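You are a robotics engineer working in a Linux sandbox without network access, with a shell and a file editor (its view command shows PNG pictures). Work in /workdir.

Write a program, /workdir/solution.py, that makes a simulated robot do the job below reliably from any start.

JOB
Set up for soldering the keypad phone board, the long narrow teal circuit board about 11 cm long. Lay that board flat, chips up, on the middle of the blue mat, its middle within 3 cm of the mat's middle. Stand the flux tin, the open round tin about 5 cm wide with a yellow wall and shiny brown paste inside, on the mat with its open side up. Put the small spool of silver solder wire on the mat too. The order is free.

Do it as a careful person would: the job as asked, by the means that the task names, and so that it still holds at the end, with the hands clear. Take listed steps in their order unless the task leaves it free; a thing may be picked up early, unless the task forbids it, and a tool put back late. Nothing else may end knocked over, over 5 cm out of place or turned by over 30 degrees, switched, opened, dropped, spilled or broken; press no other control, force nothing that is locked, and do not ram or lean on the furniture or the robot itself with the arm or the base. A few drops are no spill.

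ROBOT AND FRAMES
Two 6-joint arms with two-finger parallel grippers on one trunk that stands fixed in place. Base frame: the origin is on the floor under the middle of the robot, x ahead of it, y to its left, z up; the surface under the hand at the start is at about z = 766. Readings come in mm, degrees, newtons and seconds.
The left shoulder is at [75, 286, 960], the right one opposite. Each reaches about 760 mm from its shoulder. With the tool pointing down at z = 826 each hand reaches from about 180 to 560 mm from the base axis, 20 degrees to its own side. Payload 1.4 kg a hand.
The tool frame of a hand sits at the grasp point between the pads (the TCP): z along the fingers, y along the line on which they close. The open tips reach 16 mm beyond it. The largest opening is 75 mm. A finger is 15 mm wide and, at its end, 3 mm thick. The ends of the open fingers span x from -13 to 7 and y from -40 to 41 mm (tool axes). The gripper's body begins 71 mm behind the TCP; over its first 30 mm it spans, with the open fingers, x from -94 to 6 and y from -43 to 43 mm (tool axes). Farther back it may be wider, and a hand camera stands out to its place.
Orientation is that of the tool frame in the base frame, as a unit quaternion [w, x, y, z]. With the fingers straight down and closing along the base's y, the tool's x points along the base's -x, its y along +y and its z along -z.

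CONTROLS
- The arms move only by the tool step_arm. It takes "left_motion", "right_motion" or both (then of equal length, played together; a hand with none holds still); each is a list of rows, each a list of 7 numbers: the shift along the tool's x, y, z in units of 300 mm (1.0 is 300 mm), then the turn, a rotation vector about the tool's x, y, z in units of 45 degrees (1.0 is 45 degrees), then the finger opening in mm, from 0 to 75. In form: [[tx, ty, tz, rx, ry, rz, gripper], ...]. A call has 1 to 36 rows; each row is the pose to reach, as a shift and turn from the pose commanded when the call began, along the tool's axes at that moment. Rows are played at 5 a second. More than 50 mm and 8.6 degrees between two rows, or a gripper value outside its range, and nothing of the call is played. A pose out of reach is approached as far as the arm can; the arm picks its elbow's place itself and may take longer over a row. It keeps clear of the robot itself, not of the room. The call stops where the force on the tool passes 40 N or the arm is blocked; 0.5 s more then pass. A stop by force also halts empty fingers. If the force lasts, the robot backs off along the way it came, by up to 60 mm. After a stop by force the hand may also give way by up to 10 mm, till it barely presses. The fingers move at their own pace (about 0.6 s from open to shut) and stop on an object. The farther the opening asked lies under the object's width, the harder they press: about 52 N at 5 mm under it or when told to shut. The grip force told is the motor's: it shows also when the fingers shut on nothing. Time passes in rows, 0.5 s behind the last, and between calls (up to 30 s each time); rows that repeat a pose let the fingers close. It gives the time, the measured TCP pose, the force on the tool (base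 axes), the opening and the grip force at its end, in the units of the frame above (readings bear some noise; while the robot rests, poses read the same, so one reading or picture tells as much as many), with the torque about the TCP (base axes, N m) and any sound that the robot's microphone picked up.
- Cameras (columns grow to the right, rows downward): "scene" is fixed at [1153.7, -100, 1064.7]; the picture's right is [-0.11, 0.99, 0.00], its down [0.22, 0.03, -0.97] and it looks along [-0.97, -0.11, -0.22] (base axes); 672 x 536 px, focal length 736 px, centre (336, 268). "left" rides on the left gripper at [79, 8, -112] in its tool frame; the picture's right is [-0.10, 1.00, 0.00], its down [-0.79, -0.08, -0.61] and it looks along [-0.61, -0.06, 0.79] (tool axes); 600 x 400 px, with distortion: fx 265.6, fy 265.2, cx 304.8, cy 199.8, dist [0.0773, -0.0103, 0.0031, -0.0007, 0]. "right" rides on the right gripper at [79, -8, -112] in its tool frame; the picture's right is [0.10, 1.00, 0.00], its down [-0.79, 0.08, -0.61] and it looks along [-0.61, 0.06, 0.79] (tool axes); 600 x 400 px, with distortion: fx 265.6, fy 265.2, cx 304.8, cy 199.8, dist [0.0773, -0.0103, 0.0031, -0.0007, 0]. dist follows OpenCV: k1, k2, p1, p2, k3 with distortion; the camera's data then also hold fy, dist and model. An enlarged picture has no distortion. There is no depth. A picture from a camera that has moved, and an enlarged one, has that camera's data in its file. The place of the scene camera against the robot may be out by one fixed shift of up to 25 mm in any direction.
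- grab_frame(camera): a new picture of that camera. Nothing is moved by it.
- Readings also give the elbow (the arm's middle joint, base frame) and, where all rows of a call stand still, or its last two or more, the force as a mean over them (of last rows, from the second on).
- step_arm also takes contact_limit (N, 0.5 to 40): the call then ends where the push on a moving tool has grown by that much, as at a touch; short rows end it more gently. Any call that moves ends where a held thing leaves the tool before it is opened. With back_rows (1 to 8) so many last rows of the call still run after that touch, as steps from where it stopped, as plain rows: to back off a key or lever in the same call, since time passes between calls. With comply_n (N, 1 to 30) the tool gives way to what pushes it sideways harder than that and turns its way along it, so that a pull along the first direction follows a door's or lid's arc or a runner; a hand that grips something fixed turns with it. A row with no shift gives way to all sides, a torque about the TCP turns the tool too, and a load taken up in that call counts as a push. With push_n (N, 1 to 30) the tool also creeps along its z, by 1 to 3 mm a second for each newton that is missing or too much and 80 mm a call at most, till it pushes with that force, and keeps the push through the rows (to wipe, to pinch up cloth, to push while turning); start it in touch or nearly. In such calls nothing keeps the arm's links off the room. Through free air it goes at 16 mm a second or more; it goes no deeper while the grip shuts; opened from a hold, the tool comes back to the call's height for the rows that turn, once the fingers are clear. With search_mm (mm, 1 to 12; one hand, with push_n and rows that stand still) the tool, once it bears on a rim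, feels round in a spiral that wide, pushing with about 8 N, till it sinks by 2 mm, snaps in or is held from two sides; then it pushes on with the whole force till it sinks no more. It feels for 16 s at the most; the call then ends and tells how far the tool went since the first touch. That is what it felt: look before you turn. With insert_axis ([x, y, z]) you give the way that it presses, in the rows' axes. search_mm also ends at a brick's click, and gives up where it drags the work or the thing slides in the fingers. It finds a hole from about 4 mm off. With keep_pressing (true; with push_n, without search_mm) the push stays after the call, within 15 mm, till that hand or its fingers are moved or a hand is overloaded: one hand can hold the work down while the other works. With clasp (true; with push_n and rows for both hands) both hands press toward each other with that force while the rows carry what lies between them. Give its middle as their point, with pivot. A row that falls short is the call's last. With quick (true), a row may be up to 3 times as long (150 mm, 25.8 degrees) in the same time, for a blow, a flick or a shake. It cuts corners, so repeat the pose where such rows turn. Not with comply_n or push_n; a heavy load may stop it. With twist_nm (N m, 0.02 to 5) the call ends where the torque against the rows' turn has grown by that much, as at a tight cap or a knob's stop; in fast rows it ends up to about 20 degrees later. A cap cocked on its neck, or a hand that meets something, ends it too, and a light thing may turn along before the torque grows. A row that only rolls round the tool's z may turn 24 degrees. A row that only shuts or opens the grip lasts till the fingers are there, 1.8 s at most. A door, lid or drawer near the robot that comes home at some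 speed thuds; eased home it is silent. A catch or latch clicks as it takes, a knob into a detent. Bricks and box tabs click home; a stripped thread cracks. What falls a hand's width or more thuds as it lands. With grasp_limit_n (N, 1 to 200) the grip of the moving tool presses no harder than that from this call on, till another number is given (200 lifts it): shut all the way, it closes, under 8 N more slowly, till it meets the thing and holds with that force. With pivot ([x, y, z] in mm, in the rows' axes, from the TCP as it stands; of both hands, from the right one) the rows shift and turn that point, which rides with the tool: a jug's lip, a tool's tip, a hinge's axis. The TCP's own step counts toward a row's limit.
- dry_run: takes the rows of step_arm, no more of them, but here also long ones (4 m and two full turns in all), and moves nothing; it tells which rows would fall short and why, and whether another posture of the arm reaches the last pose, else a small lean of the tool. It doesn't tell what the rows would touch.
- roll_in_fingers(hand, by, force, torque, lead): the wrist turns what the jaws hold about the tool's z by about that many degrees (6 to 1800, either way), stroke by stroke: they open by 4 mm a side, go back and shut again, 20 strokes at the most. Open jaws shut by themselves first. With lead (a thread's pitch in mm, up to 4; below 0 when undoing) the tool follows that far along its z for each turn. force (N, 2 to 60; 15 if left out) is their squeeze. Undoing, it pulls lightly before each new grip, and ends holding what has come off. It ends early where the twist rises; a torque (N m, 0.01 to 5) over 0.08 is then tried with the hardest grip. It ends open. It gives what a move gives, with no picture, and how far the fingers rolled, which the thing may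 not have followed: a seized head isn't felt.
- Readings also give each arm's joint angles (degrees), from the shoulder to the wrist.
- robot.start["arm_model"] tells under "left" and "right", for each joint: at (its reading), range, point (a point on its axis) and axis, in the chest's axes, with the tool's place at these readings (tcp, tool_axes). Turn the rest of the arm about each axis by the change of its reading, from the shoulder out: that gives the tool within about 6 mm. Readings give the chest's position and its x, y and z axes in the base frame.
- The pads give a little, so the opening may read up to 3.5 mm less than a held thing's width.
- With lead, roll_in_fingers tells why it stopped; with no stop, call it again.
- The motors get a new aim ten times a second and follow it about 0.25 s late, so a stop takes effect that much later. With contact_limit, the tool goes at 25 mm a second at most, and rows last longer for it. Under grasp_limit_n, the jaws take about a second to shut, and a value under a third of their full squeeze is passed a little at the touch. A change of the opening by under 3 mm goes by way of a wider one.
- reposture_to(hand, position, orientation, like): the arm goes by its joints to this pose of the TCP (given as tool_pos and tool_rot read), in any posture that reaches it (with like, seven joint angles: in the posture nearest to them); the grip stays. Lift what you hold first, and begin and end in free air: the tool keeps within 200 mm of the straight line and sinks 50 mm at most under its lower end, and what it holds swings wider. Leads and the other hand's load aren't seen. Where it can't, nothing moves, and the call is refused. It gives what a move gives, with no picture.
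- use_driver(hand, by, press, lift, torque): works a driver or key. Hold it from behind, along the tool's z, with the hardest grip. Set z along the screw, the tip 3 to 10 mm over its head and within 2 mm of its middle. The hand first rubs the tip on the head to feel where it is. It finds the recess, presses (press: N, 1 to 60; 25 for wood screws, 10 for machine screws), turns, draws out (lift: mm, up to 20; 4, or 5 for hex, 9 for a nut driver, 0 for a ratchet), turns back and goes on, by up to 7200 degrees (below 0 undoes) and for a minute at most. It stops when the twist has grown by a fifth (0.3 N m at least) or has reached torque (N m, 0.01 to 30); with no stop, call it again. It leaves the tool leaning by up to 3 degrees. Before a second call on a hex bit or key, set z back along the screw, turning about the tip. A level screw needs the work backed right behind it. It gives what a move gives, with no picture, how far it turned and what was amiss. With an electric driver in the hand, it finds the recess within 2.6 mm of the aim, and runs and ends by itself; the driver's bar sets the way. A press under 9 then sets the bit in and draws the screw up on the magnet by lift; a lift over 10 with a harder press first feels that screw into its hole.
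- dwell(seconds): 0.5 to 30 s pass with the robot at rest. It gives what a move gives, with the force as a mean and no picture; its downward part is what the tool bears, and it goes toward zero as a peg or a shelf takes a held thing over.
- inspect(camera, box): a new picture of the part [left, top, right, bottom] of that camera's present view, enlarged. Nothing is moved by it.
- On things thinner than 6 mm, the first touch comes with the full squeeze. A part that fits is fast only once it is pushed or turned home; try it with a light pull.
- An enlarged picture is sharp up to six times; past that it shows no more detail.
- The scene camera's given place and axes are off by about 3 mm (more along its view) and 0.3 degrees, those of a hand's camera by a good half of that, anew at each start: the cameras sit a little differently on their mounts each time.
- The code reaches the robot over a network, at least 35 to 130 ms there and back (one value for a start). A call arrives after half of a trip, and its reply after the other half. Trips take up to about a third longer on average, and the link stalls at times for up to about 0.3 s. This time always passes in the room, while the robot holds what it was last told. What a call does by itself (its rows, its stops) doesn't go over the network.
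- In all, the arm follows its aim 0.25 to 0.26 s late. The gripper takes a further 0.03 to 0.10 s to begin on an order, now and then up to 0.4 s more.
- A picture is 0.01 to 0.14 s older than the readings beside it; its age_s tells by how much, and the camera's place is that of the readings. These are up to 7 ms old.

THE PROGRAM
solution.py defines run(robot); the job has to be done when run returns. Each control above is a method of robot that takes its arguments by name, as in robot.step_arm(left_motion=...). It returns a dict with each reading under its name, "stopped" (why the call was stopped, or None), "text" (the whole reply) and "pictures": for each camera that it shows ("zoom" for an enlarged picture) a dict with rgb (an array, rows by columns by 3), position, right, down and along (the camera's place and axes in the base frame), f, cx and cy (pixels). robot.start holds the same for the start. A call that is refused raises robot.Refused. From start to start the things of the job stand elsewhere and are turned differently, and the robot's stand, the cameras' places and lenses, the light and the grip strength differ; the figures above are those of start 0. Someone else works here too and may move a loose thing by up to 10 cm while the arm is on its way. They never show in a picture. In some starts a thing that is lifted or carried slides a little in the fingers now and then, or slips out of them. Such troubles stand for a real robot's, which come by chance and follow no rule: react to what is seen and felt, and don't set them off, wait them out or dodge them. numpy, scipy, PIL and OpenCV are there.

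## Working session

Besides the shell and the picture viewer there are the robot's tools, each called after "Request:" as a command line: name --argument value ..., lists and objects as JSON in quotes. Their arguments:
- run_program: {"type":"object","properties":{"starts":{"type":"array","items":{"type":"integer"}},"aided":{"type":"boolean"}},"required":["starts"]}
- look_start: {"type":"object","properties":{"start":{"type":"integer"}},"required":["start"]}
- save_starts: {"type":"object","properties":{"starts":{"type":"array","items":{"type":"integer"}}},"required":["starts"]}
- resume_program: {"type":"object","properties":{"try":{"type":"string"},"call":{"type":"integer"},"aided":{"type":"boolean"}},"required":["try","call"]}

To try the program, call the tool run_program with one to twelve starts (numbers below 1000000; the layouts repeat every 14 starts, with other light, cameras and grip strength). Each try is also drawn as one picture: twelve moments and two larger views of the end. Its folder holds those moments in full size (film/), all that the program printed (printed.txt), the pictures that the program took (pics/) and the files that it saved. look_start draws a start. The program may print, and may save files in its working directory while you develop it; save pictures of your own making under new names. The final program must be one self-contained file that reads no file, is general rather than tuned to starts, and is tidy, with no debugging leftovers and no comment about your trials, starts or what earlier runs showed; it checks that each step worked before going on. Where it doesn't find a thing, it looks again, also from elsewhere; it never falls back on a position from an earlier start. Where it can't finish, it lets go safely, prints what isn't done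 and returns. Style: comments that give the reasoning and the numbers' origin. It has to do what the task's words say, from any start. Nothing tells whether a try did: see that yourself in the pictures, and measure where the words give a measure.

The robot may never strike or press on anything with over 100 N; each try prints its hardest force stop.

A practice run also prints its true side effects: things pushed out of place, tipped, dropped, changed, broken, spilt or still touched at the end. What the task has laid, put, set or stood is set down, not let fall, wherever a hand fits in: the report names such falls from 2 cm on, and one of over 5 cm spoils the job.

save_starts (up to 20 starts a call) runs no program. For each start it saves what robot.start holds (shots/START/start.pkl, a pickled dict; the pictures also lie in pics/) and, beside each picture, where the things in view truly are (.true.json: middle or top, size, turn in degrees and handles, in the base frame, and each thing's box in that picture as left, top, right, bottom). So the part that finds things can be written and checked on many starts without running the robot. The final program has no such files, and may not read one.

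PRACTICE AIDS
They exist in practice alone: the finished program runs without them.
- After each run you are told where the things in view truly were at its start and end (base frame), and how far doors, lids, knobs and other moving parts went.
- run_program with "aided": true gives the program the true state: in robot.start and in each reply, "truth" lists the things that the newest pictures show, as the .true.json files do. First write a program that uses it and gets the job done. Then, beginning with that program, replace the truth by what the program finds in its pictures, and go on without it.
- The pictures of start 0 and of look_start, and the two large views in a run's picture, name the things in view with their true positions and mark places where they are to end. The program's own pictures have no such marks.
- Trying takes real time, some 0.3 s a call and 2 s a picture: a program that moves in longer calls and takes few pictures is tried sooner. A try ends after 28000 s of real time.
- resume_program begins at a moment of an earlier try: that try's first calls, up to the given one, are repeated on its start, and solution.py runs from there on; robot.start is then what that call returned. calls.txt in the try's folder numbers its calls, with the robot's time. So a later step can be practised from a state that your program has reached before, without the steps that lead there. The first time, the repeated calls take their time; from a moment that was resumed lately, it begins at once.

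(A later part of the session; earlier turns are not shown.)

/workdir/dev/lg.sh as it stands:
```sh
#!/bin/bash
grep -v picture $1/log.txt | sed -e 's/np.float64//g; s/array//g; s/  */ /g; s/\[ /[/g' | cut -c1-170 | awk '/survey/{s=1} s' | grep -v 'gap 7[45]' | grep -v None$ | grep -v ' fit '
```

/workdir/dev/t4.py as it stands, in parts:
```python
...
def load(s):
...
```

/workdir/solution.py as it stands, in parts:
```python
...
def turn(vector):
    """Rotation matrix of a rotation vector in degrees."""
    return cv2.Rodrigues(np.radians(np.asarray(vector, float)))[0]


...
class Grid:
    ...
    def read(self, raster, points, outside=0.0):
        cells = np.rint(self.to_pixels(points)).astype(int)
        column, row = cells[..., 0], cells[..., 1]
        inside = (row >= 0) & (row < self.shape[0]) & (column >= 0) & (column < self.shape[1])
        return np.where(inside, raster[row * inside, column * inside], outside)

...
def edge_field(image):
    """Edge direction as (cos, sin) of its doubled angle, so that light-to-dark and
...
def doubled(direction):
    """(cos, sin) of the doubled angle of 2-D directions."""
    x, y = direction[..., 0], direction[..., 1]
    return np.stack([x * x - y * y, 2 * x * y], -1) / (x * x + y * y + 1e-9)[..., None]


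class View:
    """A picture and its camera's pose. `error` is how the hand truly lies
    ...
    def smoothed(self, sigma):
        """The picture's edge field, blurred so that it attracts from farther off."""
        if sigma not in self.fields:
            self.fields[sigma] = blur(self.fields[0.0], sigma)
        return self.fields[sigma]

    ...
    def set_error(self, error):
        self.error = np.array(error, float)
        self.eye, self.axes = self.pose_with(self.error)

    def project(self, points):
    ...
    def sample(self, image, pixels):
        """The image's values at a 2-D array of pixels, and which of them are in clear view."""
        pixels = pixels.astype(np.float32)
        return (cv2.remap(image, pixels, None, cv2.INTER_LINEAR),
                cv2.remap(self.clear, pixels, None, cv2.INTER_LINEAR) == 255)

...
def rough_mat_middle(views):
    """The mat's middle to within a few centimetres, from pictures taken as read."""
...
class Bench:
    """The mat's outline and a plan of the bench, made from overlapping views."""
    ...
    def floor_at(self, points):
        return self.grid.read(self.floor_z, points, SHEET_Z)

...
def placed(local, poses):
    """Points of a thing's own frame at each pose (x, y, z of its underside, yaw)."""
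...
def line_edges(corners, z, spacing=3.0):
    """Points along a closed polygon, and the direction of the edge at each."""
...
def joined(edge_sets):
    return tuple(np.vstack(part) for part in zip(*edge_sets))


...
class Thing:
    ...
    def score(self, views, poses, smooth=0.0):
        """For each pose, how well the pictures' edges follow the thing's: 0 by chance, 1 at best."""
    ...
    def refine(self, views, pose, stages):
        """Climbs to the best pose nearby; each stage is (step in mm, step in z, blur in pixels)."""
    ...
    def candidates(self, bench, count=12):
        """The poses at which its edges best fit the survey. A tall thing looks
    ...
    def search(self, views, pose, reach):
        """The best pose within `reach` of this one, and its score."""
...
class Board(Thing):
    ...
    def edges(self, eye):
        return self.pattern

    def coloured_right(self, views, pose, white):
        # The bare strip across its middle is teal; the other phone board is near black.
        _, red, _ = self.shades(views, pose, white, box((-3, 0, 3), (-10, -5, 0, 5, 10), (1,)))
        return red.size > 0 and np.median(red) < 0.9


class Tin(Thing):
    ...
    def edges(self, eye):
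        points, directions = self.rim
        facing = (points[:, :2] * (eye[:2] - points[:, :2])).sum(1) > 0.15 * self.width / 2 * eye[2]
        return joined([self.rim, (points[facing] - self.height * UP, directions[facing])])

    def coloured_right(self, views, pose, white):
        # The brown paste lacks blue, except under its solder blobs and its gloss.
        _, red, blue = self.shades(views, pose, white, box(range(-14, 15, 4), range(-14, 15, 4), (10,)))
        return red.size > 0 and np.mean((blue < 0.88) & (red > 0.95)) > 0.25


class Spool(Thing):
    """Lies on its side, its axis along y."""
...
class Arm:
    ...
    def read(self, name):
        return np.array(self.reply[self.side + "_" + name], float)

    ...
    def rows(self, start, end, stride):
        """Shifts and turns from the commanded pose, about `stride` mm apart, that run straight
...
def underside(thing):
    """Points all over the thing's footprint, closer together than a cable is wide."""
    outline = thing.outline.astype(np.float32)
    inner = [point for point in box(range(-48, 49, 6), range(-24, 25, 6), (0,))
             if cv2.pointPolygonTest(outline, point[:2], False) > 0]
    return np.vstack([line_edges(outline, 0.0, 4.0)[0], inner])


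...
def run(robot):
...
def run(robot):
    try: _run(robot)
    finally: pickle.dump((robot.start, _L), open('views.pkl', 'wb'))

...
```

Request:
run_program --starts '[30,33,34,35]'

```text
start 30: the program ran to its end; ended at 605 s after 279 calls; force stops 0; side effects: none; picture: runs/012_start30/film.png
truly, at the start (base frame, mm): keypad phone board middle [451.0, -28.0, 771.0], turned -90.0 degrees; soldering mat middle [464.0, -128.0, 768.0], turned -83.0 degrees; flux tin middle [331.0, 69.0, 772.0], turned 167.0 degrees; solder spool middle [419.0, 93.0, 781.0], turned -90.0 degrees; hot air wand middle [332.0, 231.0, 902.0], turned -96.0 degrees; red test plug middle [330.0, 182.0, 811.0], turned -99.0 degrees; black test plug middle [321.0, 192.0, 805.0], turned -99.0 degrees; meter range dial middle [374.0, 193.0, 802.0], turned to -0.0 degrees (shut -120.0, open 120.0); meter max button middle [408.0, 162.0, 802.0], slid to -0.0 (shut 0.0, open 2.0); sim holder middle [350.0, -76.0, 772.0], turned -83.0 degrees; shield can middle [374.0, -84.0, 772.0], turned -83.0 degrees; phone main board middle [372.0, -67.0, 771.0], turned -83.0 degrees; soldering iron middle [317.0, -187.0, 776.0], turned -23.0 degrees; multimeter middle [407.0, 186.0, 781.0], turned -99.0 degrees; meter hold button middle [416.0, 213.0, 798.0], slid to -0.0 (shut 0.0, open 2.0); iron temperature knob middle [301.0, 313.0, 849.0], turned to 0.0 degrees (shut -120.0, open 120.0)
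truly, at the end (base frame, mm): keypad phone board middle [450.0, -124.0, 771.0], turned -40.0 degrees; soldering mat middle [464.0, -127.0, 768.0], turned -83.0 degrees; flux tin middle [436.0, -9.0, 776.0], turned 129.0 degrees; solder spool middle [362.0, 8.0, 784.0], turned -96.0 degrees; shield can middle [374.0, -84.0, 772.0], turned -83.0 degrees; phone main board middle [372.0, -67.0, 771.0], turned -83.0 degrees; sim holder middle [351.0, -76.0, 772.0], turned -83.0 degrees; hot air wand middle [332.0, 231.0, 902.0], turned -96.0 degrees; iron temperature knob middle [301.0, 313.0, 849.0], turned to -0.0 degrees (shut -120.0, open 120.0); air flow knob middle [298.0, 362.0, 849.0], turned to -120.0 degrees (shut -120.0, open 120.0); soldering iron middle [316.0, -187.0, 776.0], turned -23.0 degrees; hot air temperature knob middle [293.0, 412.0, 849.0], turned to -120.0 degrees (shut -120.0, open 120.0); iron switch middle [304.0, 311.0, 801.0], slid to -0.0 (shut 0.0, open 12.0); desoldering braid reel middle [568.0, -112.0, 775.0], turned -90.0 degrees; hot air switch middle [300.0, 355.0, 801.0], slid to -0.0 (shut 0.0, open 12.0); brass heat sink middle [540.0, 16.0, 774.0], turned -90.0 degrees
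truly, parts that move: meter range dial turns from -120 (shut) to 120 (open) degrees: -0 at the start, -0 to -0 on the way, -0 at the end; meter max button slides from 0 (shut) to 2 (open) mm: -0 at the start, -0 to -0 on the way, -0 at the end; meter hold button slides from 0 (shut) to 2 (open) mm: -0 at the start, -0 to -0 on the way, -0 at the end; iron temperature knob turns from -120 (shut) to 120 (open) degrees: 0 at the start, 0 to 0 on the way, -0 at the end; air flow knob turns from -120 (shut) to 120 (open) degrees: -120 at the start, -120 to -120 on the way, -120 at the end; hot air temperature knob turns from -120 (shut) to 120 (open) degrees: -120 at the start, -120 to -120 on the way, -120 at the end; iron switch slides from 0 (shut) to 12 (open) mm: -0 at the start, -0 to -0 on the way, -0 at the end; hot air switch slides from 0 (shut) to 12 (open) mm: -0 at the start, -0 to -0 on the way, -0 at the end
Looking round: no blue mat is in view
shuffle solder spool [-22. -23.  -0. -70.]
shuffle flux tin [ 34.  29.   0. -40.]
shuffle keypad phone board [ 28. -78.  -0.  53.]
shuffle trouble stopped in row 8 (right hand): the held thing left the tool
The keypad phone board has to be tried again: it is no longer where it was.
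Done: the board lies on the mat's middle; the tin and the spool are on the mat.

start 33: the program ran to its end; ended at 595 s after 280 calls; force stops 0; side effects: none; picture: runs/012_start33/film.png
truly, at the start (base frame, mm): keypad phone board middle [501.0, -28.0, 771.0], turned -90.0 degrees; soldering mat middle [514.0, -128.0, 768.0], turned -83.0 degrees; flux tin middle [375.0, 81.0, 772.0], turned 171.0 degrees; solder spool middle [452.0, 92.0, 781.0], turned -173.0 degrees; hot air wand middle [382.0, 231.0, 902.0], turned -96.0 degrees; red test plug middle [381.0, 182.0, 811.0], turned -99.0 degrees; black test plug middle [371.0, 192.0, 805.0], turned -99.0 degrees; meter range dial middle [424.0, 193.0, 802.0], turned to -0.0 degrees (shut -120.0, open 120.0); iron temperature knob middle [351.0, 312.0, 849.0], turned to 0.0 degrees (shut -120.0, open 120.0); meter max button middle [458.0, 162.0, 802.0], slid to -0.0 (shut 0.0, open 2.0); meter hold button middle [466.0, 213.0, 798.0], slid to -0.0 (shut 0.0, open 2.0); iron switch middle [354.0, 311.0, 801.0], slid to -0.0 (shut 0.0, open 12.0); multimeter middle [457.0, 186.0, 781.0], turned -99.0 degrees; air flow knob middle [348.0, 362.0, 849.0], turned to -120.0 degrees (shut -120.0, open 120.0); hot air switch middle [351.0, 355.0, 801.0], slid to -0.0 (shut 0.0, open 12.0); hot air temperature knob middle [343.0, 412.0, 849.0], turned to -120.0 degrees (shut -120.0, open 120.0)
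truly, at the end (base frame, mm): keypad phone board middle [506.0, -126.0, 771.0], turned -74.0 degrees; soldering mat middle [514.0, -128.0, 768.0], turned -83.0 degrees; flux tin middle [404.0, -14.0, 776.0], turned 76.0 degrees; solder spool middle [495.0, -2.0, 779.0], turned -105.0 degrees; shield can middle [424.0, -84.0, 772.0], turned -83.0 degrees; phone main board middle [422.0, -67.0, 771.0], turned -83.0 degrees; sim holder middle [401.0, -76.0, 772.0], turned -83.0 degrees; soldering iron middle [366.0, -187.0, 776.0], turned -23.0 degrees; iron temperature knob middle [351.0, 312.0, 849.0], turned to 0.0 degrees (shut -120.0, open 120.0); air flow knob middle [348.0, 362.0, 849.0], turned to -120.0 degrees (shut -120.0, open 120.0); hot air wand middle [382.0, 231.0, 902.0], turned -96.0 degrees; desoldering braid reel middle [617.0, -112.0, 775.0], turned -90.0 degrees; brass heat sink middle [590.0, 16.0, 774.0], turned -90.0 degrees; hot air temperature knob middle [343.0, 412.0, 849.0], turned to -120.0 degrees (shut -120.0, open 120.0); cleaning toothbrush middle [585.0, -204.0, 777.0], turned -73.0 degrees; dirty usb cable middle [454.0, -267.0, 771.0]
truly, parts that move: meter range dial turns from -120 (shut) to 120 (open) degrees: -0 at the start, -0 to -0 on the way, -0 at the end; iron temperature knob turns from -120 (shut) to 120 (open) degrees: 0 at the start, 0 to 0 on the way, 0 at the end; meter max button slides from 0 (shut) to 2 (open) mm: -0 at the start, -0 to -0 on the way, -0 at the end; meter hold button slides from 0 (shut) to 2 (open) mm: -0 at the start, -0 to -0 on the way, -0 at the end; iron switch slides from 0 (shut) to 12 (open) mm: -0 at the start, -0 to -0 on the way, -0 at the end; air flow knob turns from -120 (shut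) to 120 (open) degrees: -120 at the start, -120 to -120 on the way, -120 at the end; hot air switch slides from 0 (shut) to 12 (open) mm: -0 at the start, -0 to -0 on the way, -0 at the end; hot air temperature knob turns from -120 (shut) to 120 (open) degrees: -120 at the start, -120 to -120 on the way, -120 at the end
Looking round: no blue mat is in view
shuffle keypad phone board [  7. -51.  -1. -14.]
shuffle flux tin [-14. -27.  -0. -66.]
shuffle solder spool [-36.   0.  -1.  68.]
shuffle trouble the hand met something 8 mm over the floor
The keypad phone board has to be tried again: it is no longer where it was.
Done: the board lies on the mat's middle; the tin and the spool are on the mat.

start 34: the program ran to its end; ended at 810 s after 364 calls; force stops 0; side effects: none; picture: runs/012_start34/film.png
truly, at the start (base frame, mm): keypad phone board middle [501.0, -28.0, 771.0], turned -90.0 degrees; soldering mat middle [514.0, -128.0, 768.0], turned -83.0 degrees; flux tin middle [410.0, 69.0, 772.0], turned 87.0 degrees; solder spool middle [469.0, 93.0, 781.0], turned -90.0 degrees; hot air wand middle [382.0, 231.0, 902.0], turned -96.0 degrees; soldering iron middle [367.0, -187.0, 776.0], turned -23.0 degrees; sim holder middle [400.0, -76.0, 772.0], turned -83.0 degrees; shield can middle [424.0, -84.0, 772.0], turned -83.0 degrees; phone main board middle [422.0, -68.0, 771.0], turned -83.0 degrees; red test plug middle [381.0, 182.0, 811.0], turned -99.0 degrees; black test plug middle [371.0, 192.0, 805.0], turned -99.0 degrees; meter range dial middle [424.0, 193.0, 802.0], turned to -0.0 degrees (shut -120.0, open 120.0); dirty usb cable middle [453.0, -267.0, 771.0]; iron temperature knob middle [351.0, 312.0, 849.0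], turned to 0.0 degrees (shut -120.0, open 120.0); meter max button middle [458.0, 162.0, 802.0], slid to -0.0 (shut 0.0, open 2.0); round opening pick middle [445.0, -300.0, 770.0], turned -90.0 degrees
truly, at the end (base frame, mm): keypad phone board middle [507.0, -129.0, 771.0], turned -64.0 degrees; soldering mat middle [514.0, -127.0, 768.0], turned -83.0 degrees; flux tin middle [402.0, -17.0, 776.0], turned 105.0 degrees; solder spool middle [502.0, -4.0, 779.0], turned -124.0 degrees; shield can middle [424.0, -84.0, 772.0], turned -83.0 degrees; phone main board middle [422.0, -67.0, 771.0], turned -83.0 degrees; sim holder middle [400.0, -76.0, 772.0], turned -83.0 degrees; soldering iron middle [366.0, -187.0, 776.0], turned -23.0 degrees; iron temperature knob middle [351.0, 312.0, 849.0], turned to 0.0 degrees (shut -120.0, open 120.0); hot air wand middle [382.0, 231.0, 902.0], turned -96.0 degrees; desoldering braid reel middle [617.0, -112.0, 775.0], turned -90.0 degrees; air flow knob middle [348.0, 362.0, 849.0], turned to -120.0 degrees (shut -120.0, open 120.0); brass heat sink middle [590.0, 16.0, 774.0], turned -90.0 degrees; cleaning toothbrush middle [585.0, -204.0, 777.0], turned -73.0 degrees; dirty usb cable middle [453.0, -267.0, 771.0]; speaker driver middle [589.0, 67.0, 778.0], turned -90.0 degrees
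truly, parts that move: meter range dial turns from -120 (shut) to 120 (open) degrees: -0 at the start, -0 to -0 on the way, -0 at the end; iron temperature knob turns from -120 (shut) to 120 (open) degrees: 0 at the start, 0 to 0 on the way, 0 at the end; meter max button slides from 0 (shut) to 2 (open) mm: -0 at the start, -0 to -0 on the way, -0 at the end; air flow knob turns from -120 (shut) to 120 (open) degrees: -120 at the start, -120 to -120 on the way, -120 at the end; iron switch slides from 0 (shut) to 12 (open) mm: -0 at the start, -0 to -0 on the way, -0 at the end; hot air switch slides from 0 (shut) to 12 (open) mm: -0 at the start, -0 to -0 on the way, -0 at the end; hot air temperature knob turns from -120 (shut) to 120 (open) degrees: -120 at the start, -120 to -120 on the way, -120 at the end; uv torch button slides from 0 (shut) to 2 (open) mm: -0 at the start, -0 to -0 on the way, -0 at the end
Looking round: no blue mat is in view
shuffle solder spool [-15.  28.   0. -35.]
shuffle flux tin [-49.  20.   0. -42.]
shuffle keypad phone board [ 18. -25.  -0.  45.]
The keypad phone board has to be tried again: it is no longer where it was.
The solder spool has to be tried again: the hand cannot reach (449, 109, 818).
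Done: the board lies on the mat's middle; the tin and the spool are on the mat.

start 35: the program ran to its end; ended at 543 s after 246 calls; force stops 0; side effects: none; picture: runs/012_start35/film.png
truly, at the start (base frame, mm): keypad phone board middle [451.0, 22.0, 771.0], turned -90.0 degrees; soldering mat middle [464.0, -78.0, 768.0], turned -83.0 degrees; flux tin middle [333.0, 106.0, 772.0], turned 137.0 degrees; solder spool middle [419.0, 143.0, 781.0], turned -90.0 degrees; hot air wand middle [332.0, 281.0, 902.0], turned -96.0 degrees; red test plug middle [330.0, 232.0, 811.0], turned -99.0 degrees; black test plug middle [321.0, 242.0, 805.0], turned -99.0 degrees; meter range dial middle [374.0, 243.0, 802.0], turned to -0.0 degrees (shut -120.0, open 120.0); meter max button middle [408.0, 212.0, 802.0], slid to -0.0 (shut 0.0, open 2.0); steel spudger middle [448.0, -359.0, 804.0], turned 121.0 degrees; uv torch button middle [470.0, -277.0, 786.0], slid to -0.0 (shut 0.0, open 2.0); meter hold button middle [416.0, 263.0, 798.0], slid to -0.0 (shut 0.0, open 2.0); gold usb plug middle [426.0, -367.0, 780.0], turned -85.0 degrees; multimeter middle [407.0, 236.0, 781.0], turned -99.0 degrees; round opening pick middle [395.0, -250.0, 770.0], turned -90.0 degrees; blue bit holder middle [396.0, -339.0, 763.0], turned -71.0 degrees
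truly, at the end (base frame, mm): keypad phone board middle [460.0, -64.0, 771.0], turned -77.0 degrees; soldering mat middle [464.0, -77.0, 768.0], turned -83.0 degrees; flux tin middle [352.0, 36.0, 776.0], turned 164.0 degrees; solder spool middle [468.0, 52.0, 784.0], turned -139.0 degrees; shield can middle [374.0, -34.0, 772.0], turned -83.0 degrees; phone main board middle [372.0, -17.0, 771.0], turned -83.0 degrees; sim holder middle [351.0, -26.0, 772.0], turned -83.0 degrees; hot air wand middle [332.0, 281.0, 902.0], turned -96.0 degrees; iron temperature knob middle [301.0, 363.0, 849.0], turned to 0.0 degrees (shut -120.0, open 120.0); soldering iron middle [317.0, -137.0, 776.0], turned -23.0 degrees; desoldering braid reel middle [568.0, -62.0, 775.0], turned -90.0 degrees; iron switch middle [304.0, 361.0, 801.0], slid to -0.0 (shut 0.0, open 12.0); brass heat sink middle [540.0, 66.0, 774.0], turned -90.0 degrees; black test plug middle [321.0, 242.0, 805.0], turned -99.0 degrees; red test plug middle [330.0, 232.0, 811.0], turned -99.0 degrees; cleaning toothbrush middle [535.0, -154.0, 777.0], turned -73.0 degrees
truly, parts that move: meter range dial turns from -120 (shut) to 120 (open) degrees: -0 at the start, -0 to -0 on the way, -0 at the end; meter max button slides from 0 (shut) to 2 (open) mm: -0 at the start, -0 to -0 on the way, -0 at the end; uv torch button slides from 0 (shut) to 2 (open) mm: -0 at the start, -0 to -0 on the way, -0 at the end; meter hold button slides from 0 (shut) to 2 (open) mm: -0 at the start, -0 to -0 on the way, -0 at the end; iron temperature knob turns from -120 (shut) to 120 (open) degrees: 0 at the start, 0 to 0 on the way, 0 at the end; iron switch slides from 0 (shut) to 12 (open) mm: -0 at the start, -0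 to -0 on the way, -0 at the end; hot air temperature knob turns from -120 (shut) to 120 (open) degrees: -120 at the start, -120 to -120 on the way, -120 at the end; hot air switch slides from 0 (shut) to 12 (open) mm: -0 at the start, -0 to -0 on the way, -0 at the end
Looking round: no blue mat is in view
shuffle keypad phone board [ 13. -98.  -0.  13.]
shuffle trouble stopped in row 7 (right hand): the held thing left the tool
shuffle flux tin [10. 32. -0. 67.]
shuffle trouble stopped in row 7 (right hand): the held thing left the tool
shuffle solder spool [ 30. -12.   0. -49.]
The keypad phone board has to be tried again: it is no longer where it was.
The flux tin has to be tried again: stopped in row 7 (right hand): the held thing left the tool.
Done: the board lies on the mat's middle; the tin and the spool are on the mat.
```

```bash
cd /workdir && f(){ grep -v picture runs/012_start$1/log.txt | sed -e 's/np.float64//g; s/array//g; s/  */ /g; s/\[ /[/g' | grep -v 'gap 7[45]' | grep -v None$ | cut -c1-165; }; echo == 34; f 34 | grep -E 'survey|plan|shuffled|look round|fit solder|stayed solder' ; echo == 34 reach; f 34 | awk '/shuffled/{s=1} s' | awk '/plan solder/{c++} c==1' | head -12; echo == 33; f 33 | grep -B22 shuffled | head -14
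```

```text
== 34
 0 look round [495.6 -131.7] first [510.3 -115.3]
 25 fit solder spool [464.1 80.8 766. 90. ] 0.51 True
 25 fit solder spool [375. 218.7 766.5 158.8] 0.31 True
 26 fit solder spool [545.4 -221.8 766. 98.8] 0.31 True
 26 fit solder spool [546.1 203.4 765.5 173.8] 0.32 True
 26 stayed solder spool 0.4
 26 survey [503.2 -127.7] [-7.2 1.3 4.4 -0.7 -1.1 1.2] [([495.3, -27.8, 770.5, 0.6]), ([404.6, 69.8, 766. , 0. ]), ([464.1, 80.8, 766. , 90. ])]
 51 fit solder spool [450. 107.6 763. 52.7] 0.37 True
 51 fit solder spool [550.9 -268. 766. -4.4] 0.31 True
 51 fit solder spool [512.2 142.3 766. 91.5] 0.31 False
 52 survey [503.7 -127.5] [-6.9 1.5 4. -0.5 -0.9 1.1] [([495.6, -27.4, 771. , 0.6]), ([405.3, 70.7, 765.5, 0. ]), None]
 102 fit solder spool [445.7 103.2 762. 54.1] 0.33 True
 103 fit solder spool [549.6 -268.8 767. -2.9] 0.31 True
 104 survey [503. -128.1] [-7.4 2. 4.3 -0.7 -1.3 1.1] [([494.2, -27.9, 771. , 0.6]), ([404.2, 69.5, 766. , 0. ]), None]
 155 fit solder spool [447.9 107.2 762.5 54.1] 0.36 True
 156 survey [502.5 -128. ] [-8.7 1.9 3.6 -0.6 -1.1 1.1] [([494.2, -28.3, 770.5, 0.6]), ([350.5, 89.5, 766.5, 0. ]), None]
 237 fit solder spool [447.5 106.9 762. 55.6] 0.37 True
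 239 fit solder spool [547.2 -268.4 768.5 -2.9] 0.3 True
 239 stayed solder spool 0.36
 239 survey [502.3 -128.5] [-8.8 1.7 3.7 -0.7 -1.3 1.1] [([493.8, -28.2, 770.5, 0.6]), ([349.5, 88.7, 767. , 0. ]), ([447.5, 106.9, 762. , 55.6])]
 269 fit solder spool [446.5 104.1 762. 54.1] 0.32 True
 269 fit solder spool [551.3 -268.3 767. -4.4] 0.31 True
 269 fit solder spool [511.2 141.1 767. 91.5] 0.31 False
 270 fit solder spool [542.3 194.8 768. 166.5] 0.32 True
 270 survey [504.5 -127.9] [-5.8 1.8 4.7 -0.6 -1.2 1.2] [([512.5, -55.1, 770.5, 45.7]), ([351.3, 90.2, 766.5, 0. ]), None]
 320 fit solder spool [449. 107.4 762. 54.1] 0.38 True
 321 fit solder spool [549. -268.1 768. -2.9] 0.3 True
 321 fit solder spool [543.3 201.7 765.5 167.9] 0.31 True
 321 stayed solder spool 0.35
 321 survey [503.5 -128.8] [-6.6 1.5 4.1 -0.7 -1.2 1.1] [([511.1, -56. , 770.5, 45.7]), ([351.5, 90. , 765.5, 0. ]), ([449. , 107.4, 762. , 54.1])]
 322 ==== shuffled
 323 plan keypad phone board (([495.3, -27.8, 770.5, 0.6]), Grasp(turn=0, lean=12, opening=59.0), ([502.6, -127.7, 770. , 20.6]), (11.0), (12.190698623657227))
 350 fit solder spool [448.4 107.3 764. 54.1] 0.37 True
 351 fit solder spool [551.3 -268.8 766.5 -1.5] 0.3 True
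 351 fit solder spool [543. 203.2 766. 166.5] 0.31 True
 351 stayed solder spool 0.32
 351 survey [504.3 -127.8] [-6.5 2. 5.3 -0.6 -1.1 1.3] [([512.2, -54.9, 770.5, 45.7]), ([351.1, 91.1, 765.5, 0. ]), ([448.4, 107.3, 764. , 54.1])]
 353 plan keypad phone board (([512.2, -54.9, 770.5, 45.7]), Grasp(turn=0, lean=12, opening=59.0), ([501.5, -127.8, 770. , 25.7]), (11.0), (11.996898651123047))
 359 fit solder spool [450. 107.7 763. 55.3] 0.37 True
 359 stayed solder spool 0.33
 359 survey [504.5 -126.8] [-5.5 1.6 4. -0.6 -1.2 1.1] [([503.1, -128.2, 770.5, 25.7]), ([352.5, 90.3, 766. , 0. ]), ([450. , 107.7, 763. , 55.3])]
 361 plan flux tin (([352.5, 90.3, 766. , 0. ]), Grasp(turn=15, lean=9, opening=68.0), ([397.3, -12.8, 770. , 60. ]), (11.0), (12.384498596191406))
 370 fit solder spool [450. 108.4 761.5 54.1] 0.38 True
 370 stayed solder spool 0.37
 370 survey [504.5 -127.7] [-6.8 1.9 4.3 -0.7 -1.1 1.3] [([502.7, -128.6, 770.5, 26.2]), ([397.3, -16.5, 770. , 60. ]), ([450. , 108.4, 761.5, 54.1])]
 372 plan solder spool (([450. , 108.4, 761.5, 54.1]), Grasp(turn=0, lean=21, opening=49.0), ([493.5, -5.8, 770. , 54.1]), (11.0), (3.0))
 381 fit solder spool [449.9 108. 762.5 54.1] 0.37 True
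 381 stayed solder spool 0.36
 381 survey [504.8 -127.2] [-6.5 1.8 3.7 -0.6 -1.1 1.2] [([502.8, -128.5, 771. , 26.2]), ([397.3, -16.1, 770. , 60. ]), ([449.9, 108. , 762.5, 54.1])]
 383 plan solder spool (([449.9, 108. , 762.5, 54.1]), Grasp(turn=0, lean=24, opening=49.0), ([493.5, -6.7, 770. , 54.1]), (11.0), (6.0))
 391 fit solder spool [491.7 -12. 770.5 56.5] 0.58 True
 391 stayed solder spool 0.45
 391 survey [504.5 -126.9] [-6.5 1.7 4.1 -0.4 -1. 1.1] [([502.7, -128.6, 770.5, 26.2]), ([398. , -16.3, 770.5, 60. ]), ([491.7, -12. , 770.5, 56.5])]
== 34 reach
 372 plan solder spool (([450. , 108.4, 761.5, 54.1]), Grasp(turn=0, lean=21, opening=49.0), ([493.5, -5.8, 770. , 54.1]), (11.0), (3.0))
 372 play 16 [-7.3 174.5 132.9] -> [448.6 101. 833.9] F -0.2 gap 49.6 lead [0.6 2.3 -3. 1.1 -0.9 -0. ] 
 373 look True (17, 23) [-4.5 -3.2 1.9 -1. -1.8 0.7] [452.6 114. 761.5 52.9] 0.49
 373 play 4 [-5.3 -7.8 -8.4] -> [454.6 94.6 831.5] F -1.0 gap 49.6 lead [0.3 -0.1 0. 0.4 -0.3 0.2] 
 373 play 4 [-2.2 0.1 -4.7] -> [456.5 96.5 843.2] F -0.8 gap 49.6 lead [0.2 -0.2 1.7 -0.5 -0.3 0.2] 
 381 fit keypad phone board [502.8 -128.5 771. 26.2] 0.64 True
 381 fit flux tin [397.3 -16.1 770. 60. ] 0.82 True
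 381 fit solder spool [449.9 108. 762.5 54.1] 0.37 True
 381 stayed keypad phone board 0.51
 381 stayed flux tin 0.72
 381 stayed solder spool 0.36
 381 survey [504.8 -127.2] [-6.5 1.8 3.7 -0.6 -1.1 1.2] [([502.8, -128.5, 771. , 26.2]), ([397.3, -16.1, 770. , 60. ]), ([449.9, 108. , 762.5, 54.1])]
== 33
 108 play 5 [6.2 -1.2 1.4] -> [398.3 83.4 796.3] F 3.5 gap 38.7 lead [0.3 1.6 0.7 0.4 0.1 0.5] 
 108 play 5 [2. 2.6 2.4] -> [397.8 83.6 796.2] F 6.1 gap 38.7 lead [0.3 2. 0.5 1. -0.4 0.4] 
 108 play 6 [-0.7 -1.4 4.9] -> [398.1 83.6 795.9] F 6.6 gap 38.7 lead [0.2 2.5 0.5 -0. -0.5 0.4] 
 108 down 7.5 4.7 6.6
 108 play 4 [-13.7 -6.9 -21.4] -> [399. 83.2 796.9] F 0.1 gap 38.7 lead [0.1 0.7 -1.1 1. -0.1 0. ] 
 108 play 5 [5.3 0.7 10. ] -> [399.1 83.1 796.4] F 3.4 gap 38.7 lead [0.1 1.3 0.2 -0.6 -0.1 -0. ] 
 108 down -0.5 4.5 3.4
 108 play 6 [1.6 -0. 4.7] -> [399.6 82.9 796.2] F 5.8 gap 38.7 lead [0.2 1.9 0.1 -0.8 -0. -0. ] 
 108 down -0.7 9.3 5.8
 108 play 4 [-6.8 -2.5 -15.4] -> [399.8 82.7 797. ] F 0.9 gap 38.7 lead [0. 0.1 0. 0. -0.1 0. ] 
 108 play 4 [0. 0. 0.] -> [400. 82.9 796.6] F -0.1 gap 54.4 lead [0. 0.1 -0.1 0.2 -0.1 0. ] 
 108 play 8 [-17.2 0.4 -44.1] -> [399.7 82.4 832.9] F -1.4 gap 54.4 lead [0. -1. -0.4 0.4 -0.2 0. ] 
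 123 fit keypad phone board [501.9 -80. 770.5 346.3] 0.69 True
 125 fit flux tin [357.3 52. 766. 0. ] 0.89 True
```

```bash
cd /workdir && f(){ grep -v picture runs/$1/log.txt | sed -e 's/np.float64//g; s/array//g; s/  */ /g; s/\[ /[/g' | grep -v 'gap 7[45]' | grep -v None$ | sed 's/lead \[[^]]*\]//' | cut -c1-110; }; for r in 012_start35 012_start30 011_start27; do echo == $r; f $r | grep -B5 'left the tool'; done
```

```text
== 012_start35
== 012_start30
== 011_start27
```

```bash
cd /workdir && f(){ grep -v picture runs/$1/log.txt | sed -e 's/np.float64//g; s/array//g; s/  */ /g; s/\[ /[/g' | grep -v 'gap 7[45]' | grep -v None$ | sed 's/lead \[[^]]*\]//'; }; for r in 012_start35 012_start30 011_start27; do echo == $r; f $r | grep -B4 'left the tool' | cut -c1-90; done
cat > dev/t7.py <<'EOF'
import sys, pickle, numpy as np, cv2
sys.path.insert(0, '/workdir')
import solution as S
S.DBG = lambda *a: None
start, L = pickle.load(open('runs/012_start34/views.pkl', 'rb'))
idx = [i for i, l in enumerate(L) if l[2] > 74]
print(idx[:40])
views = [S.View(*L[i][:3]) for i in idx[10:17]]
B = S.Bench(views, S.rough_mat_middle(views))
pickle.dump(B, open('dev/B34.pkl', 'wb'))
sp = S.Spool()
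pose, sc = sp.refine(views, [450, 107.6, 766, 54], [(1, 0, 1), (.5, 0, 0)]); print(pose, sc)
print(sp.refine(views, pose, [(.5, .5, 0)]))
tiles = []
for v in views:
    p1, s1 = sp.search([v], pose, 9)
    print(v.eye.round(), 'at common %.2f' % sp.score([v], pose[None])[0], 'own', (p1 - pose).round(1), '%.2f' % s1)
    eye = S.turn([0, 0, -pose[3]]) @ (v.eye - pose[:3]); pts = v.project(S.placed(sp.edges(eye)[0], pose))
    c = pts.mean(0).astype(int); im = np.pad(v.rgb, ((200, 200), (200, 200), (0, 0)))
    c = np.clip(c, -150, [750, 550])
    t = cv2.resize(im[c[1] + 160:c[1] + 240, c[0] + 160:c[0] + 240], None, fx=4, fy=4, interpolation=cv2.INTER_CUBIC)[:, :, ::-1].copy()
    for p in pts: cv2.circle(t, tuple(((p - c + 40) * 4 + 1.5).astype(int)), 1, (0, 0, 255), -1)
    tiles.append(t)
tiles.append(tiles[0] * 0)
cv2.imwrite('view/sp34.png', np.vstack([np.hstack(tiles[:4]), np.hstack(tiles[4:])]))
EOF
cp dev/solution_debug_v3.py solution.py; python dev/t7.py
```

```text
== 012_start35
 28 play 4 [-1.8 0.7 -4. ] -> [443.4 23. 801.2] F -0.6 gap 36.8  
 28 play 7 [-2.6 -26.7 2.7] -> [445.2 -1. 798.2] F -1.1 gap 36.8  
 28 play 7 [-1.9 -25.4 -0.3] -> [449.6 -26.4 798.1] F -1.7 gap 36.7  
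 28 play 7 [0.9 -24.6 -0.8] -> [451.3 -50.7 798.5] F -0.9 gap 36.7  
 28 play 7 [0.5 -25.1 -0.4] -> [454.7 -73.6 798.6] F -0.1 gap 16.8  stopped in row 7 (righ
--
 52 look True (45, 50) [-3.1 0.8 -1.4 -1.7 -2. -0.9] [326.8 107.9 766. 0. ] 0.94
 52 play 7 [3.2 -8.5 17.8] -> [326.9 103.4 783.4] F 2.2 gap 67.6  
 52 play 4 [-1.5 4. -1.6] -> [324.6 104.5 783.7] F 0.6 gap 67.6  
 52 play 4 [0. 0. 0.] -> [324.8 104.5 783.7] F 1.0 gap 45.0  
 52 play 7 [-11.7 2.2 -31.1] -> [326.2 106.6 802.9] F 0.1 gap 27.3  stopped in row 7 (righ
--
 161 look True (40, 43) [-4.7 1.4 -0.9 -1.8 -1.6 -0.7] [323.6 110.6 766. 0. ] 0.94
 161 play 7 [13. 0.3 32.2] -> [323.4 107.6 785.8] F 1.4 gap 67.7  
 161 play 4 [0. 0. 0.] -> [322.6 107.3 784.1] F 1.3 gap 45.5  
 161 play 7 [-9.3 -0.2 -27.8] -> [322. 106.9 798.2] F -2.3 gap 45.5  
 161 play 7 [21.6 -12.2 -4.2] -> [328.5 84.2 802.2] F -0.3 gap 26.2  stopped in row 7 (rig
== 012_start30
 104 play 9 [-8.3 -19.5 -3.2] -> [447.4 -42.5 801.5] F -0.7 gap 36.9  
 104 play 9 [-1.6 -16. 6.9] -> [453.8 -59.8 799.2] F 0.5 gap 36.9  
 104 play 9 [0.1 -15.7 -2.8] -> [456.8 -73.6 795.3] F -1.1 gap 36.9  
 104 play 9 [2.6 -18.3 -0.2] -> [463.4 -89.8 796.1] F -0.9 gap 36.9  
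 104 play 9 [5.9 -14.8 -0.2] -> [466.8 -101.5 794.1] F 0.9 gap 21.5  stopped in row 8 (rig
== 011_start27
 44 play 7 [3.1 0.2 19.2] -> [330.8 10.6 784.8] F 3.3 gap 68.4  
 44 play 4 [0. 0. 0.] -> [331.6 11.2 785.1] F 1.9 gap 45.6  
 44 play 7 [-9.2 -3.6 -26.2] -> [331.2 10.8 797.9] F -2.3 gap 45.6  
 44 play 7 [20.8 -14.5 -5.2] -> [340. -11.3 802.8] F -0.8 gap 45.6  
 44 play 7 [23.4 -11.8 -1.8] -> [345. -35.6 800.8] F -0.1 gap 20.1  stopped in row 7 (righ
[0, 1, 2, 3, 4, 5, 6, 7, 8, 9, 13, 14, 15, 16, 17, 18, 19, 20, 21, 22, 23, 24, 25, 26, 27, 28, 29, 30, 34, 35, 36, 37, 38, 39, 40, 41, 42, 43, 44, 45]
[448.  105.6 766.   52.5] 0.36575329007245433
(array([449.8, 107.9, 763. ,  52.5]), np.float64(0.37416556039151905))
[ 244. -131. 1113.] at common 0.48 own [-0.8  0.   0.  -1.2] 0.50
[ 294. -222. 1087.] at common 0.27 own [-2.2 -2.6  0.  11. ] 0.45
[ 404. -202. 1030.] at common 0.00 own [ -9.  -9.   0. -15.] 0.00
[ 386.  -60. 1003.] at common 0.18 own [-3.8 -4.8  0.  11.5] 0.36
[341.   3. 971.] at common 0.46 own [-0.4 -0.4  0.  -1.2] 0.47
[ 286.  -23. 1050.] at common 0.40 own [ 0. -0.  0. -4.] 0.45
[ 334.  -88. 1049.] at common 0.39 own [ 0.  -0.4  0.   2.4] 0.41
```

View /workdir/view/sp34.png

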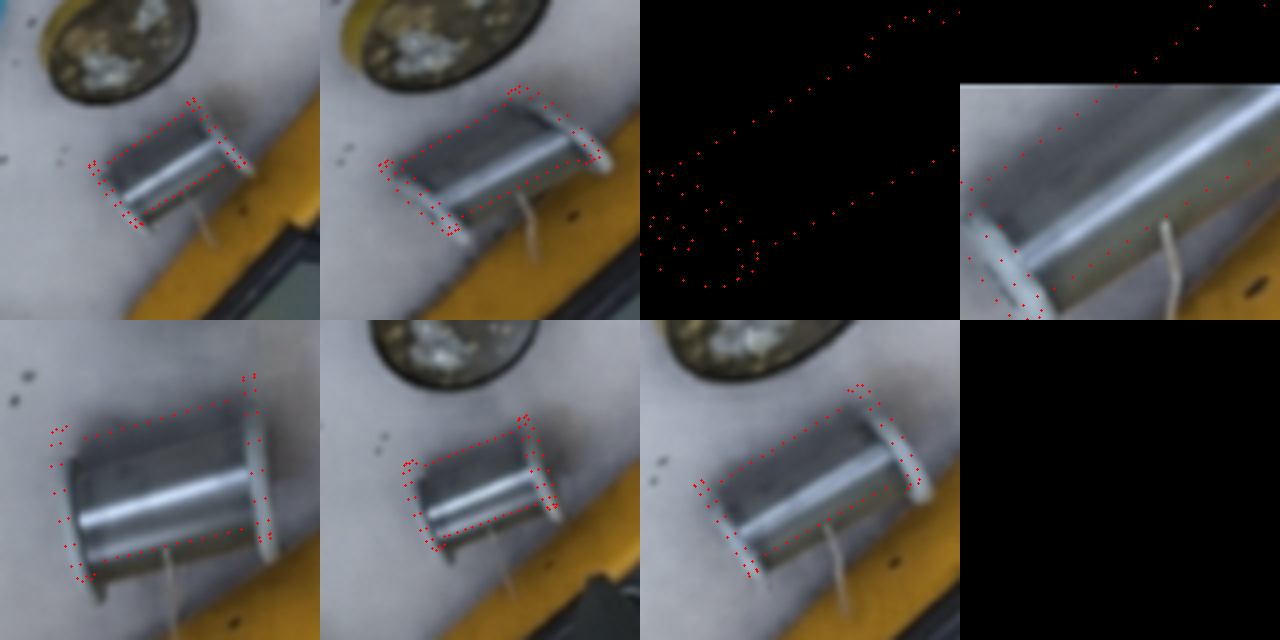

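```bash
cd /workdir && mkdir -p dev/benches && cat > dev/mkb.py <<'EOF'
import sys, pickle, re, glob, numpy as np
sys.path.insert(0, '/workdir')
import solution as S
from multiprocessing import Pool
S.DBG = lambda *a: None
def one(run):
    start, L = pickle.load(open(run + '/views.pkl', 'rb'))
    lines = open(run + '/log.txt').read().split('\n'); last = -1; surveys = []; count = 0; prev_gap = []
    for l in lines:
        m = re.search(r'picture (\d+)', l)
        if m: last = int(m.group(1))
        if ' survey ' in l:
            arr = re.findall(r'array\(\[([^\]]*)\]\)|(None)', l)
            surveys.append((last, [np.array([float(x) for x in a.split(',')]) if a else None for a, _ in arr]))
    if '012' in run:
        keep, seen = [], []
        for k, (i, p) in enumerate(surveys):
            if p[2] is None: p[2] = np.array([450, 108, 766, 54.])
            n = sum(np.linalg.norm(p[2][:2] - q) < 8 for q in seen); seen.append(p[2][:2])
            if n < (4 if '34' in run else 2): keep.append(k)
    else:
        keep = [0, len(surveys) - 1] if int(run.split('start')[1]) % 2 else [0]
    for k in keep:
        i, p = surveys[k]
        views = [S.View(*l[:3]) for l in L[i - 6:i + 1]]
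        for v, l in zip(views, L[i - 6:i + 1]): v.set_error(l[3])
        B = S.Bench(views, S.rough_mat_middle(views))
        for v in views: v.fields = {}
        pickle.dump((B, p), open('dev/benches/%s_%d.pkl' % (run[5:], k), 'wb'))
with Pool(2) as p: p.map(one, sorted(glob.glob('runs/01[012]_*')), 1)
EOF
time OMP_NUM_THREADS=1 OPENBLAS_NUM_THREADS=1 python dev/mkb.py; ls dev/benches | wc -l; du -sh dev/benches
```

```text
48
1.1G	dev/benches
real	2m35.149s
user	4m27.843s
sys	0m24.662s
```

```bash
cd /workdir && cat > dev/t8.py <<'EOF'
import sys, pickle, glob, numpy as np
sys.path.insert(0, '/workdir')
import solution as S
from multiprocessing import Pool
S.DBG = lambda *a: None
class V(S.Spool):
    def __init__(self, inner=(), n=8, geo=False): self.inner, self.n, self.geo = inner, n, geo
    def edges(self, eye):
        p, d = S.Spool.edges(self, eye)
        if not len(self.inner): return p, d
        axis = np.array([0, 1., 0]); middle = self.height / 2 * S.UP; sight = eye - middle
        toward = np.array([sight[0], 0, sight[2]]) / np.hypot(sight[0], sight[2]); side = np.array([toward[2], 0, -toward[0]])
        along = np.linspace(-13, 13, self.n)[:, None] * axis
        return S.joined([(p, d)] + [(middle + along + self.core * (s * side + np.sqrt(1 - s * s) * toward), np.tile(axis, (self.n, 1))) for s in self.inner])
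    def score(self, views, poses, smooth=0.0):
        if not self.geo: return S.Spool.score(self, views, poses, smooth)
        total, count, wanted = 0.0, 0.0, 0
        typical = poses.mean(0)
        for view in views:
            eye = S.turn([0, 0, -typical[3]]) @ (view.eye - typical[:3])
            points, directions = self.edges(eye)
            g = np.abs(directions[:, 1]) > 0.9; G = np.c_[g, ~g].astype(float)
            pixels = view.project(S.placed(points, poses))
            along = view.project(S.placed(points + directions, poses)) - pixels
            field, seen = view.sample(view.smoothed(smooth), pixels)
            total = total + ((field * S.doubled(along)).sum(-1) * seen) @ G
            count, wanted = count + seen @ G, wanted + G.sum(0)
        s = total / np.maximum(count, 0.35 * wanted)
        return s.min(-1) * self.geo + s.mean(-1) * (1 - self.geo)
variants = {'V0': V(), 'in4': V((-.6, -.2, .2, .6), 6), 'in4min.5': V((-.6, -.2, .2, .6), 6, .5), 'min.5': V((), 6, .5), 'in4min1': V((-.6, -.2, .2, .6), 6, 1.0)}
def one(f):
    B, p = pickle.load(open(f, 'rb'))
    for v in B.views: v.fields = {0.0: S.edge_field(v.rgb)}
    out = {}; cands = {}
    for name, T in variants.items():
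        key = len(T.inner)
        if key not in cands: cands[key] = T.candidates(B)
        true, false, tp = 0, 0, np.zeros(4)
        for c in cands[key]:
            q, s = T.refine(B.views, c, [(1.0, 0, 1.0), (0.5, 0.5, 0.0)])
            if not T.coloured_right(B.views, q, B.white): continue
            if np.linalg.norm(q[:2] - p[2][:2]) < 10:
                if s > true: true, tp = s, q
            elif np.linalg.norm(q[:2] - p[2][:2]) > 25: false = max(false, s)
        out[name] = (true, false, tp[2] - B.floor_at(tp[:2]))
    return out
if __name__ == '__main__':
    files = sorted(glob.glob('dev/benches/*.pkl'))
    with Pool(2) as p: res = p.map(one, files, 1)
    pickle.dump((files, res), open('dev/t8.pkl', 'wb'))
    np.set_printoptions(precision=2, suppress=True, linewidth=200)
    for name in variants:
        a = np.array([r[name] for r in res])
        print(name, 'true lowest', np.sort(a[:, 0])[:8], 'median %.2f' % np.median(a[:, 0]), 'false highest', np.sort(a[:, 1])[::-1][:4], 'dz', np.sort(a[:, 2])[[0, 1, 2, 3, 4, -2, -1]])
EOF
time OMP_NUM_THREADS=1 OPENBLAS_NUM_THREADS=1 python dev/t8.py
```

```text
V0 true lowest [0.36 0.36 0.37 0.37 0.38 0.42 0.43 0.43] median 0.51 false highest [0.38 0.36 0.34 0.34] dz [-3.  -3.  -2.5 -2.  -1.5  1.   1. ]
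in4 true lowest [0.32 0.34 0.38 0.39 0.39 0.39 0.4  0.42] median 0.48 false highest [0.36 0.35 0.35 0.34] dz [-4.  -4.  -2.5 -2.5 -2.   1.   1. ]
in4min.5 true lowest [0.24 0.25 0.38 0.38 0.38 0.38 0.38 0.4 ] median 0.44 false highest [0.3 0.3 0.3 0.3] dz [-2.5 -2.  -2.  -2.  -1.5  2.5  2.5]
min.5 true lowest [0.33 0.34 0.34 0.34 0.35 0.38 0.39 0.41] median 0.47 false highest [0.36 0.34 0.34 0.34] dz [-3.5 -3.5 -2.5 -2.5 -2.   1.5  2. ]
in4min1 true lowest [0.2  0.22 0.35 0.36 0.36 0.37 0.37 0.39] median 0.44 false highest [0.27 0.26 0.26 0.26] dz [-3.  -2.5 -2.5 -2.5 -1.5  2.5  3. ]
real	8m57.130s
user	17m38.737s
sys	0m1.765s
```

```bash
cd /workdir && python - <<'EOF'
import pickle, numpy as np
files, res = pickle.load(open('dev/t8.pkl', 'rb'))
for f, r in zip(files, res):
    if r['V0'][0] < 0.44 or r['V0'][1] > 0.335 or r['in4min1'][0] < 0.38:
        print(f[12:-4], ' | '.join('%.2f %.2f %4.1f' % r[k] for k in ('V0', 'in4', 'in4min.5', 'in4min1')))
EOF
```

```text
010_start13_0 0.47 0.34  0.5 | 0.43 0.32  0.5 | 0.40 0.27  1.5 | 0.39 0.22  2.0
010_start19_0 0.43 0.31  0.0 | 0.32 0.34  0.0 | 0.24 0.27  0.5 | 0.22 0.20  3.0
011_start23_0 0.45 0.34 -0.5 | 0.43 0.34 -1.0 | 0.43 0.30 -1.5 | 0.43 0.27 -1.5
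011_start24_0 0.49 0.34  0.0 | 0.48 0.36 -0.5 | 0.45 0.28  0.5 | 0.45 0.25  0.5
011_start25_0 0.44 0.31  1.0 | 0.34 0.30  1.0 | 0.25 0.27  1.0 | 0.20 0.25 -3.0
011_start27_0 0.49 0.36  0.5 | 0.45 0.31  0.5 | 0.44 0.29 -2.0 | 0.43 0.26  0.5
012_start30_0 0.49 0.34  0.0 | 0.44 0.33 -0.5 | 0.43 0.27 -2.5 | 0.43 0.22 -2.5
012_start30_2 0.45 0.34  0.0 | 0.43 0.32  0.0 | 0.40 0.28  1.5 | 0.40 0.25  2.5
012_start33_1 0.57 0.32  0.0 | 0.45 0.35  0.0 | 0.38 0.28  1.0 | 0.36 0.23  1.5
012_start33_3 0.42 0.31  0.0 | 0.42 0.32  1.0 | 0.41 0.28 -1.0 | 0.41 0.22 -2.5
012_start33_4 0.43 0.32  0.0 | 0.42 0.32 -2.0 | 0.41 0.27 -0.5 | 0.40 0.21 -0.5
012_start34_1 0.37 0.31 -2.5 | 0.39 0.33 -2.5 | 0.38 0.26 -1.0 | 0.37 0.22 -1.0
012_start34_2 0.36 0.31 -1.5 | 0.39 0.32 -2.5 | 0.38 0.27  0.0 | 0.35 0.21 -0.5
012_start34_3 0.38 0.31 -3.0 | 0.40 0.33 -4.0 | 0.38 0.27 -0.5 | 0.37 0.23 -1.0
012_start34_4 0.37 0.38 -2.0 | 0.39 0.33 -4.0 | 0.38 0.28 -1.0 | 0.36 0.22 -0.5
012_start35_3 0.43 0.32  1.0 | 0.45 0.32  1.0 | 0.43 0.27  1.0 | 0.41 0.23  1.0
012_start35_4 0.36 0.31 -3.0 | 0.38 0.33 -2.0 | 0.42 0.29  0.5 | 0.39 0.24  0.5
```

```bash
cd /workdir && cat > dev/t9.py <<'EOF'
import sys, pickle, glob, numpy as np
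sys.path.insert(0, '/workdir')
import solution as S
from multiprocessing import Pool
S.DBG = lambda *a: None
def ring(T, B, q, out):
    o = T.outline * (1 + out / np.abs(T.outline).max(0))
    return B.grid.read(B.usable, S.placed(S.line_edges(o, 0.0)[0], q)).mean()
def inner(T, B, q):
    return B.grid.read(B.usable, S.placed(S.underside(T) * 0.7, q)).mean()
def one(f):
    B, p = pickle.load(open(f, 'rb'))
    for v in B.views: v.fields = {0.0: S.edge_field(v.rgb)}
    T = S.Spool(); rows = []
    for c in T.candidates(B, 24):
        q, s = T.refine(B.views, c, [(1.0, 0, 1.0), (0.5, 0.5, 0.0)])
        d = np.linalg.norm(q[:2] - p[2][:2])
        rows.append((d, s, T.coloured_right(B.views, q, B.white), ring(T, B, q, 10), ring(T, B, q, 16), inner(T, B, q), *(q[:2] - B.middle), len(rows)))
    return np.array(rows, float), [ring(t, B, q, 16) for t, q in zip((S.Board(), S.Tin()), p)]
if __name__ == '__main__':
    files = sorted(glob.glob('dev/benches/*.pkl'))
    with Pool(2) as p: res = p.map(one, files, 1)
    pickle.dump((files, res), open('dev/t9.pkl', 'wb'))
EOF
time OMP_NUM_THREADS=1 OPENBLAS_NUM_THREADS=1 python dev/t9.py; python - <<'EOF'
import pickle, numpy as np
np.set_printoptions(precision=2, suppress=True, linewidth=200)
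files, res = pickle.load(open('/workdir/dev/t9.pkl', 'rb'))
T = np.array([r[r[:, 0] < 10][r[r[:, 0] < 10][:, 1].argmax()] for r, _ in res]); F = np.vstack([r[(r[:, 0] > 25) & (r[:, 2] > 0)] for r, _ in res])
print('true ring10', np.sort(T[:, 3])[:6], 'ring16', np.sort(T[:, 4])[:6], 'inner max', np.sort(T[:, 5])[-6:], 'rank', np.sort(T[:, -1])[-6:])
print('others', np.min([o for _, o in res], 0))
print(F[np.argsort(-F[:, 1])][:5, 1:])
for th in (0.3, 0.4, 0.5):
    G = F[F[:, 4] > th]; print(th); print(G[np.argsort(-G[:, 1])][:4, 1:])
EOF
```

```text
true ring10 [0.94 0.94 0.96 0.96 0.96 0.97] ring16 [0.82 0.84 0.89 0.9  0.9  0.91] inner max [1. 1. 1. 1. 1. 1.] rank [0. 0. 0. 0. 0. 0.]
others [0.91 0.7 ]
[[   0.38    1.      0.79    0.76    0.88  160.17 -119.19   11.  ]
 [   0.37    1.      0.14    0.11    0.88  242.04   -8.65   14.  ]
 [   0.36    1.      0.89    0.58    0.86   44.61 -138.45    2.  ]
 [   0.36    1.      0.79    0.75    0.88  159.22 -119.35   22.  ]
 [   0.35    1.      0.81    0.77    0.87  158.5  -117.24   23.  ]]
0.3
[[   0.38    1.      0.79    0.76    0.88  160.17 -119.19   11.  ]
 [   0.36    1.      0.89    0.58    0.86   44.61 -138.45    2.  ]
 [   0.36    1.      0.79    0.75    0.88  159.22 -119.35   22.  ]
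 [   0.35    1.      0.81    0.77    0.87  158.5  -117.24   23.  ]]
0.4
[[   0.38    1.      0.79    0.76    0.88  160.17 -119.19   11.  ]
 [   0.36    1.      0.89    0.58    0.86   44.61 -138.45    2.  ]
 [   0.36    1.      0.79    0.75    0.88  159.22 -119.35   22.  ]
 [   0.35    1.      0.81    0.77    0.87  158.5  -117.24   23.  ]]
0.5
[[   0.38    1.      0.79    0.76    0.88  160.17 -119.19   11.  ]
 [   0.36    1.      0.89    0.58    0.86   44.61 -138.45    2.  ]
 [   0.36    1.      0.79    0.75    0.88  159.22 -119.35   22.  ]
 [   0.35    1.      0.81    0.77    0.87  158.5  -117.24   23.  ]]
real	4m20.841s
user	8m32.407s
sys	0m1.664s
```

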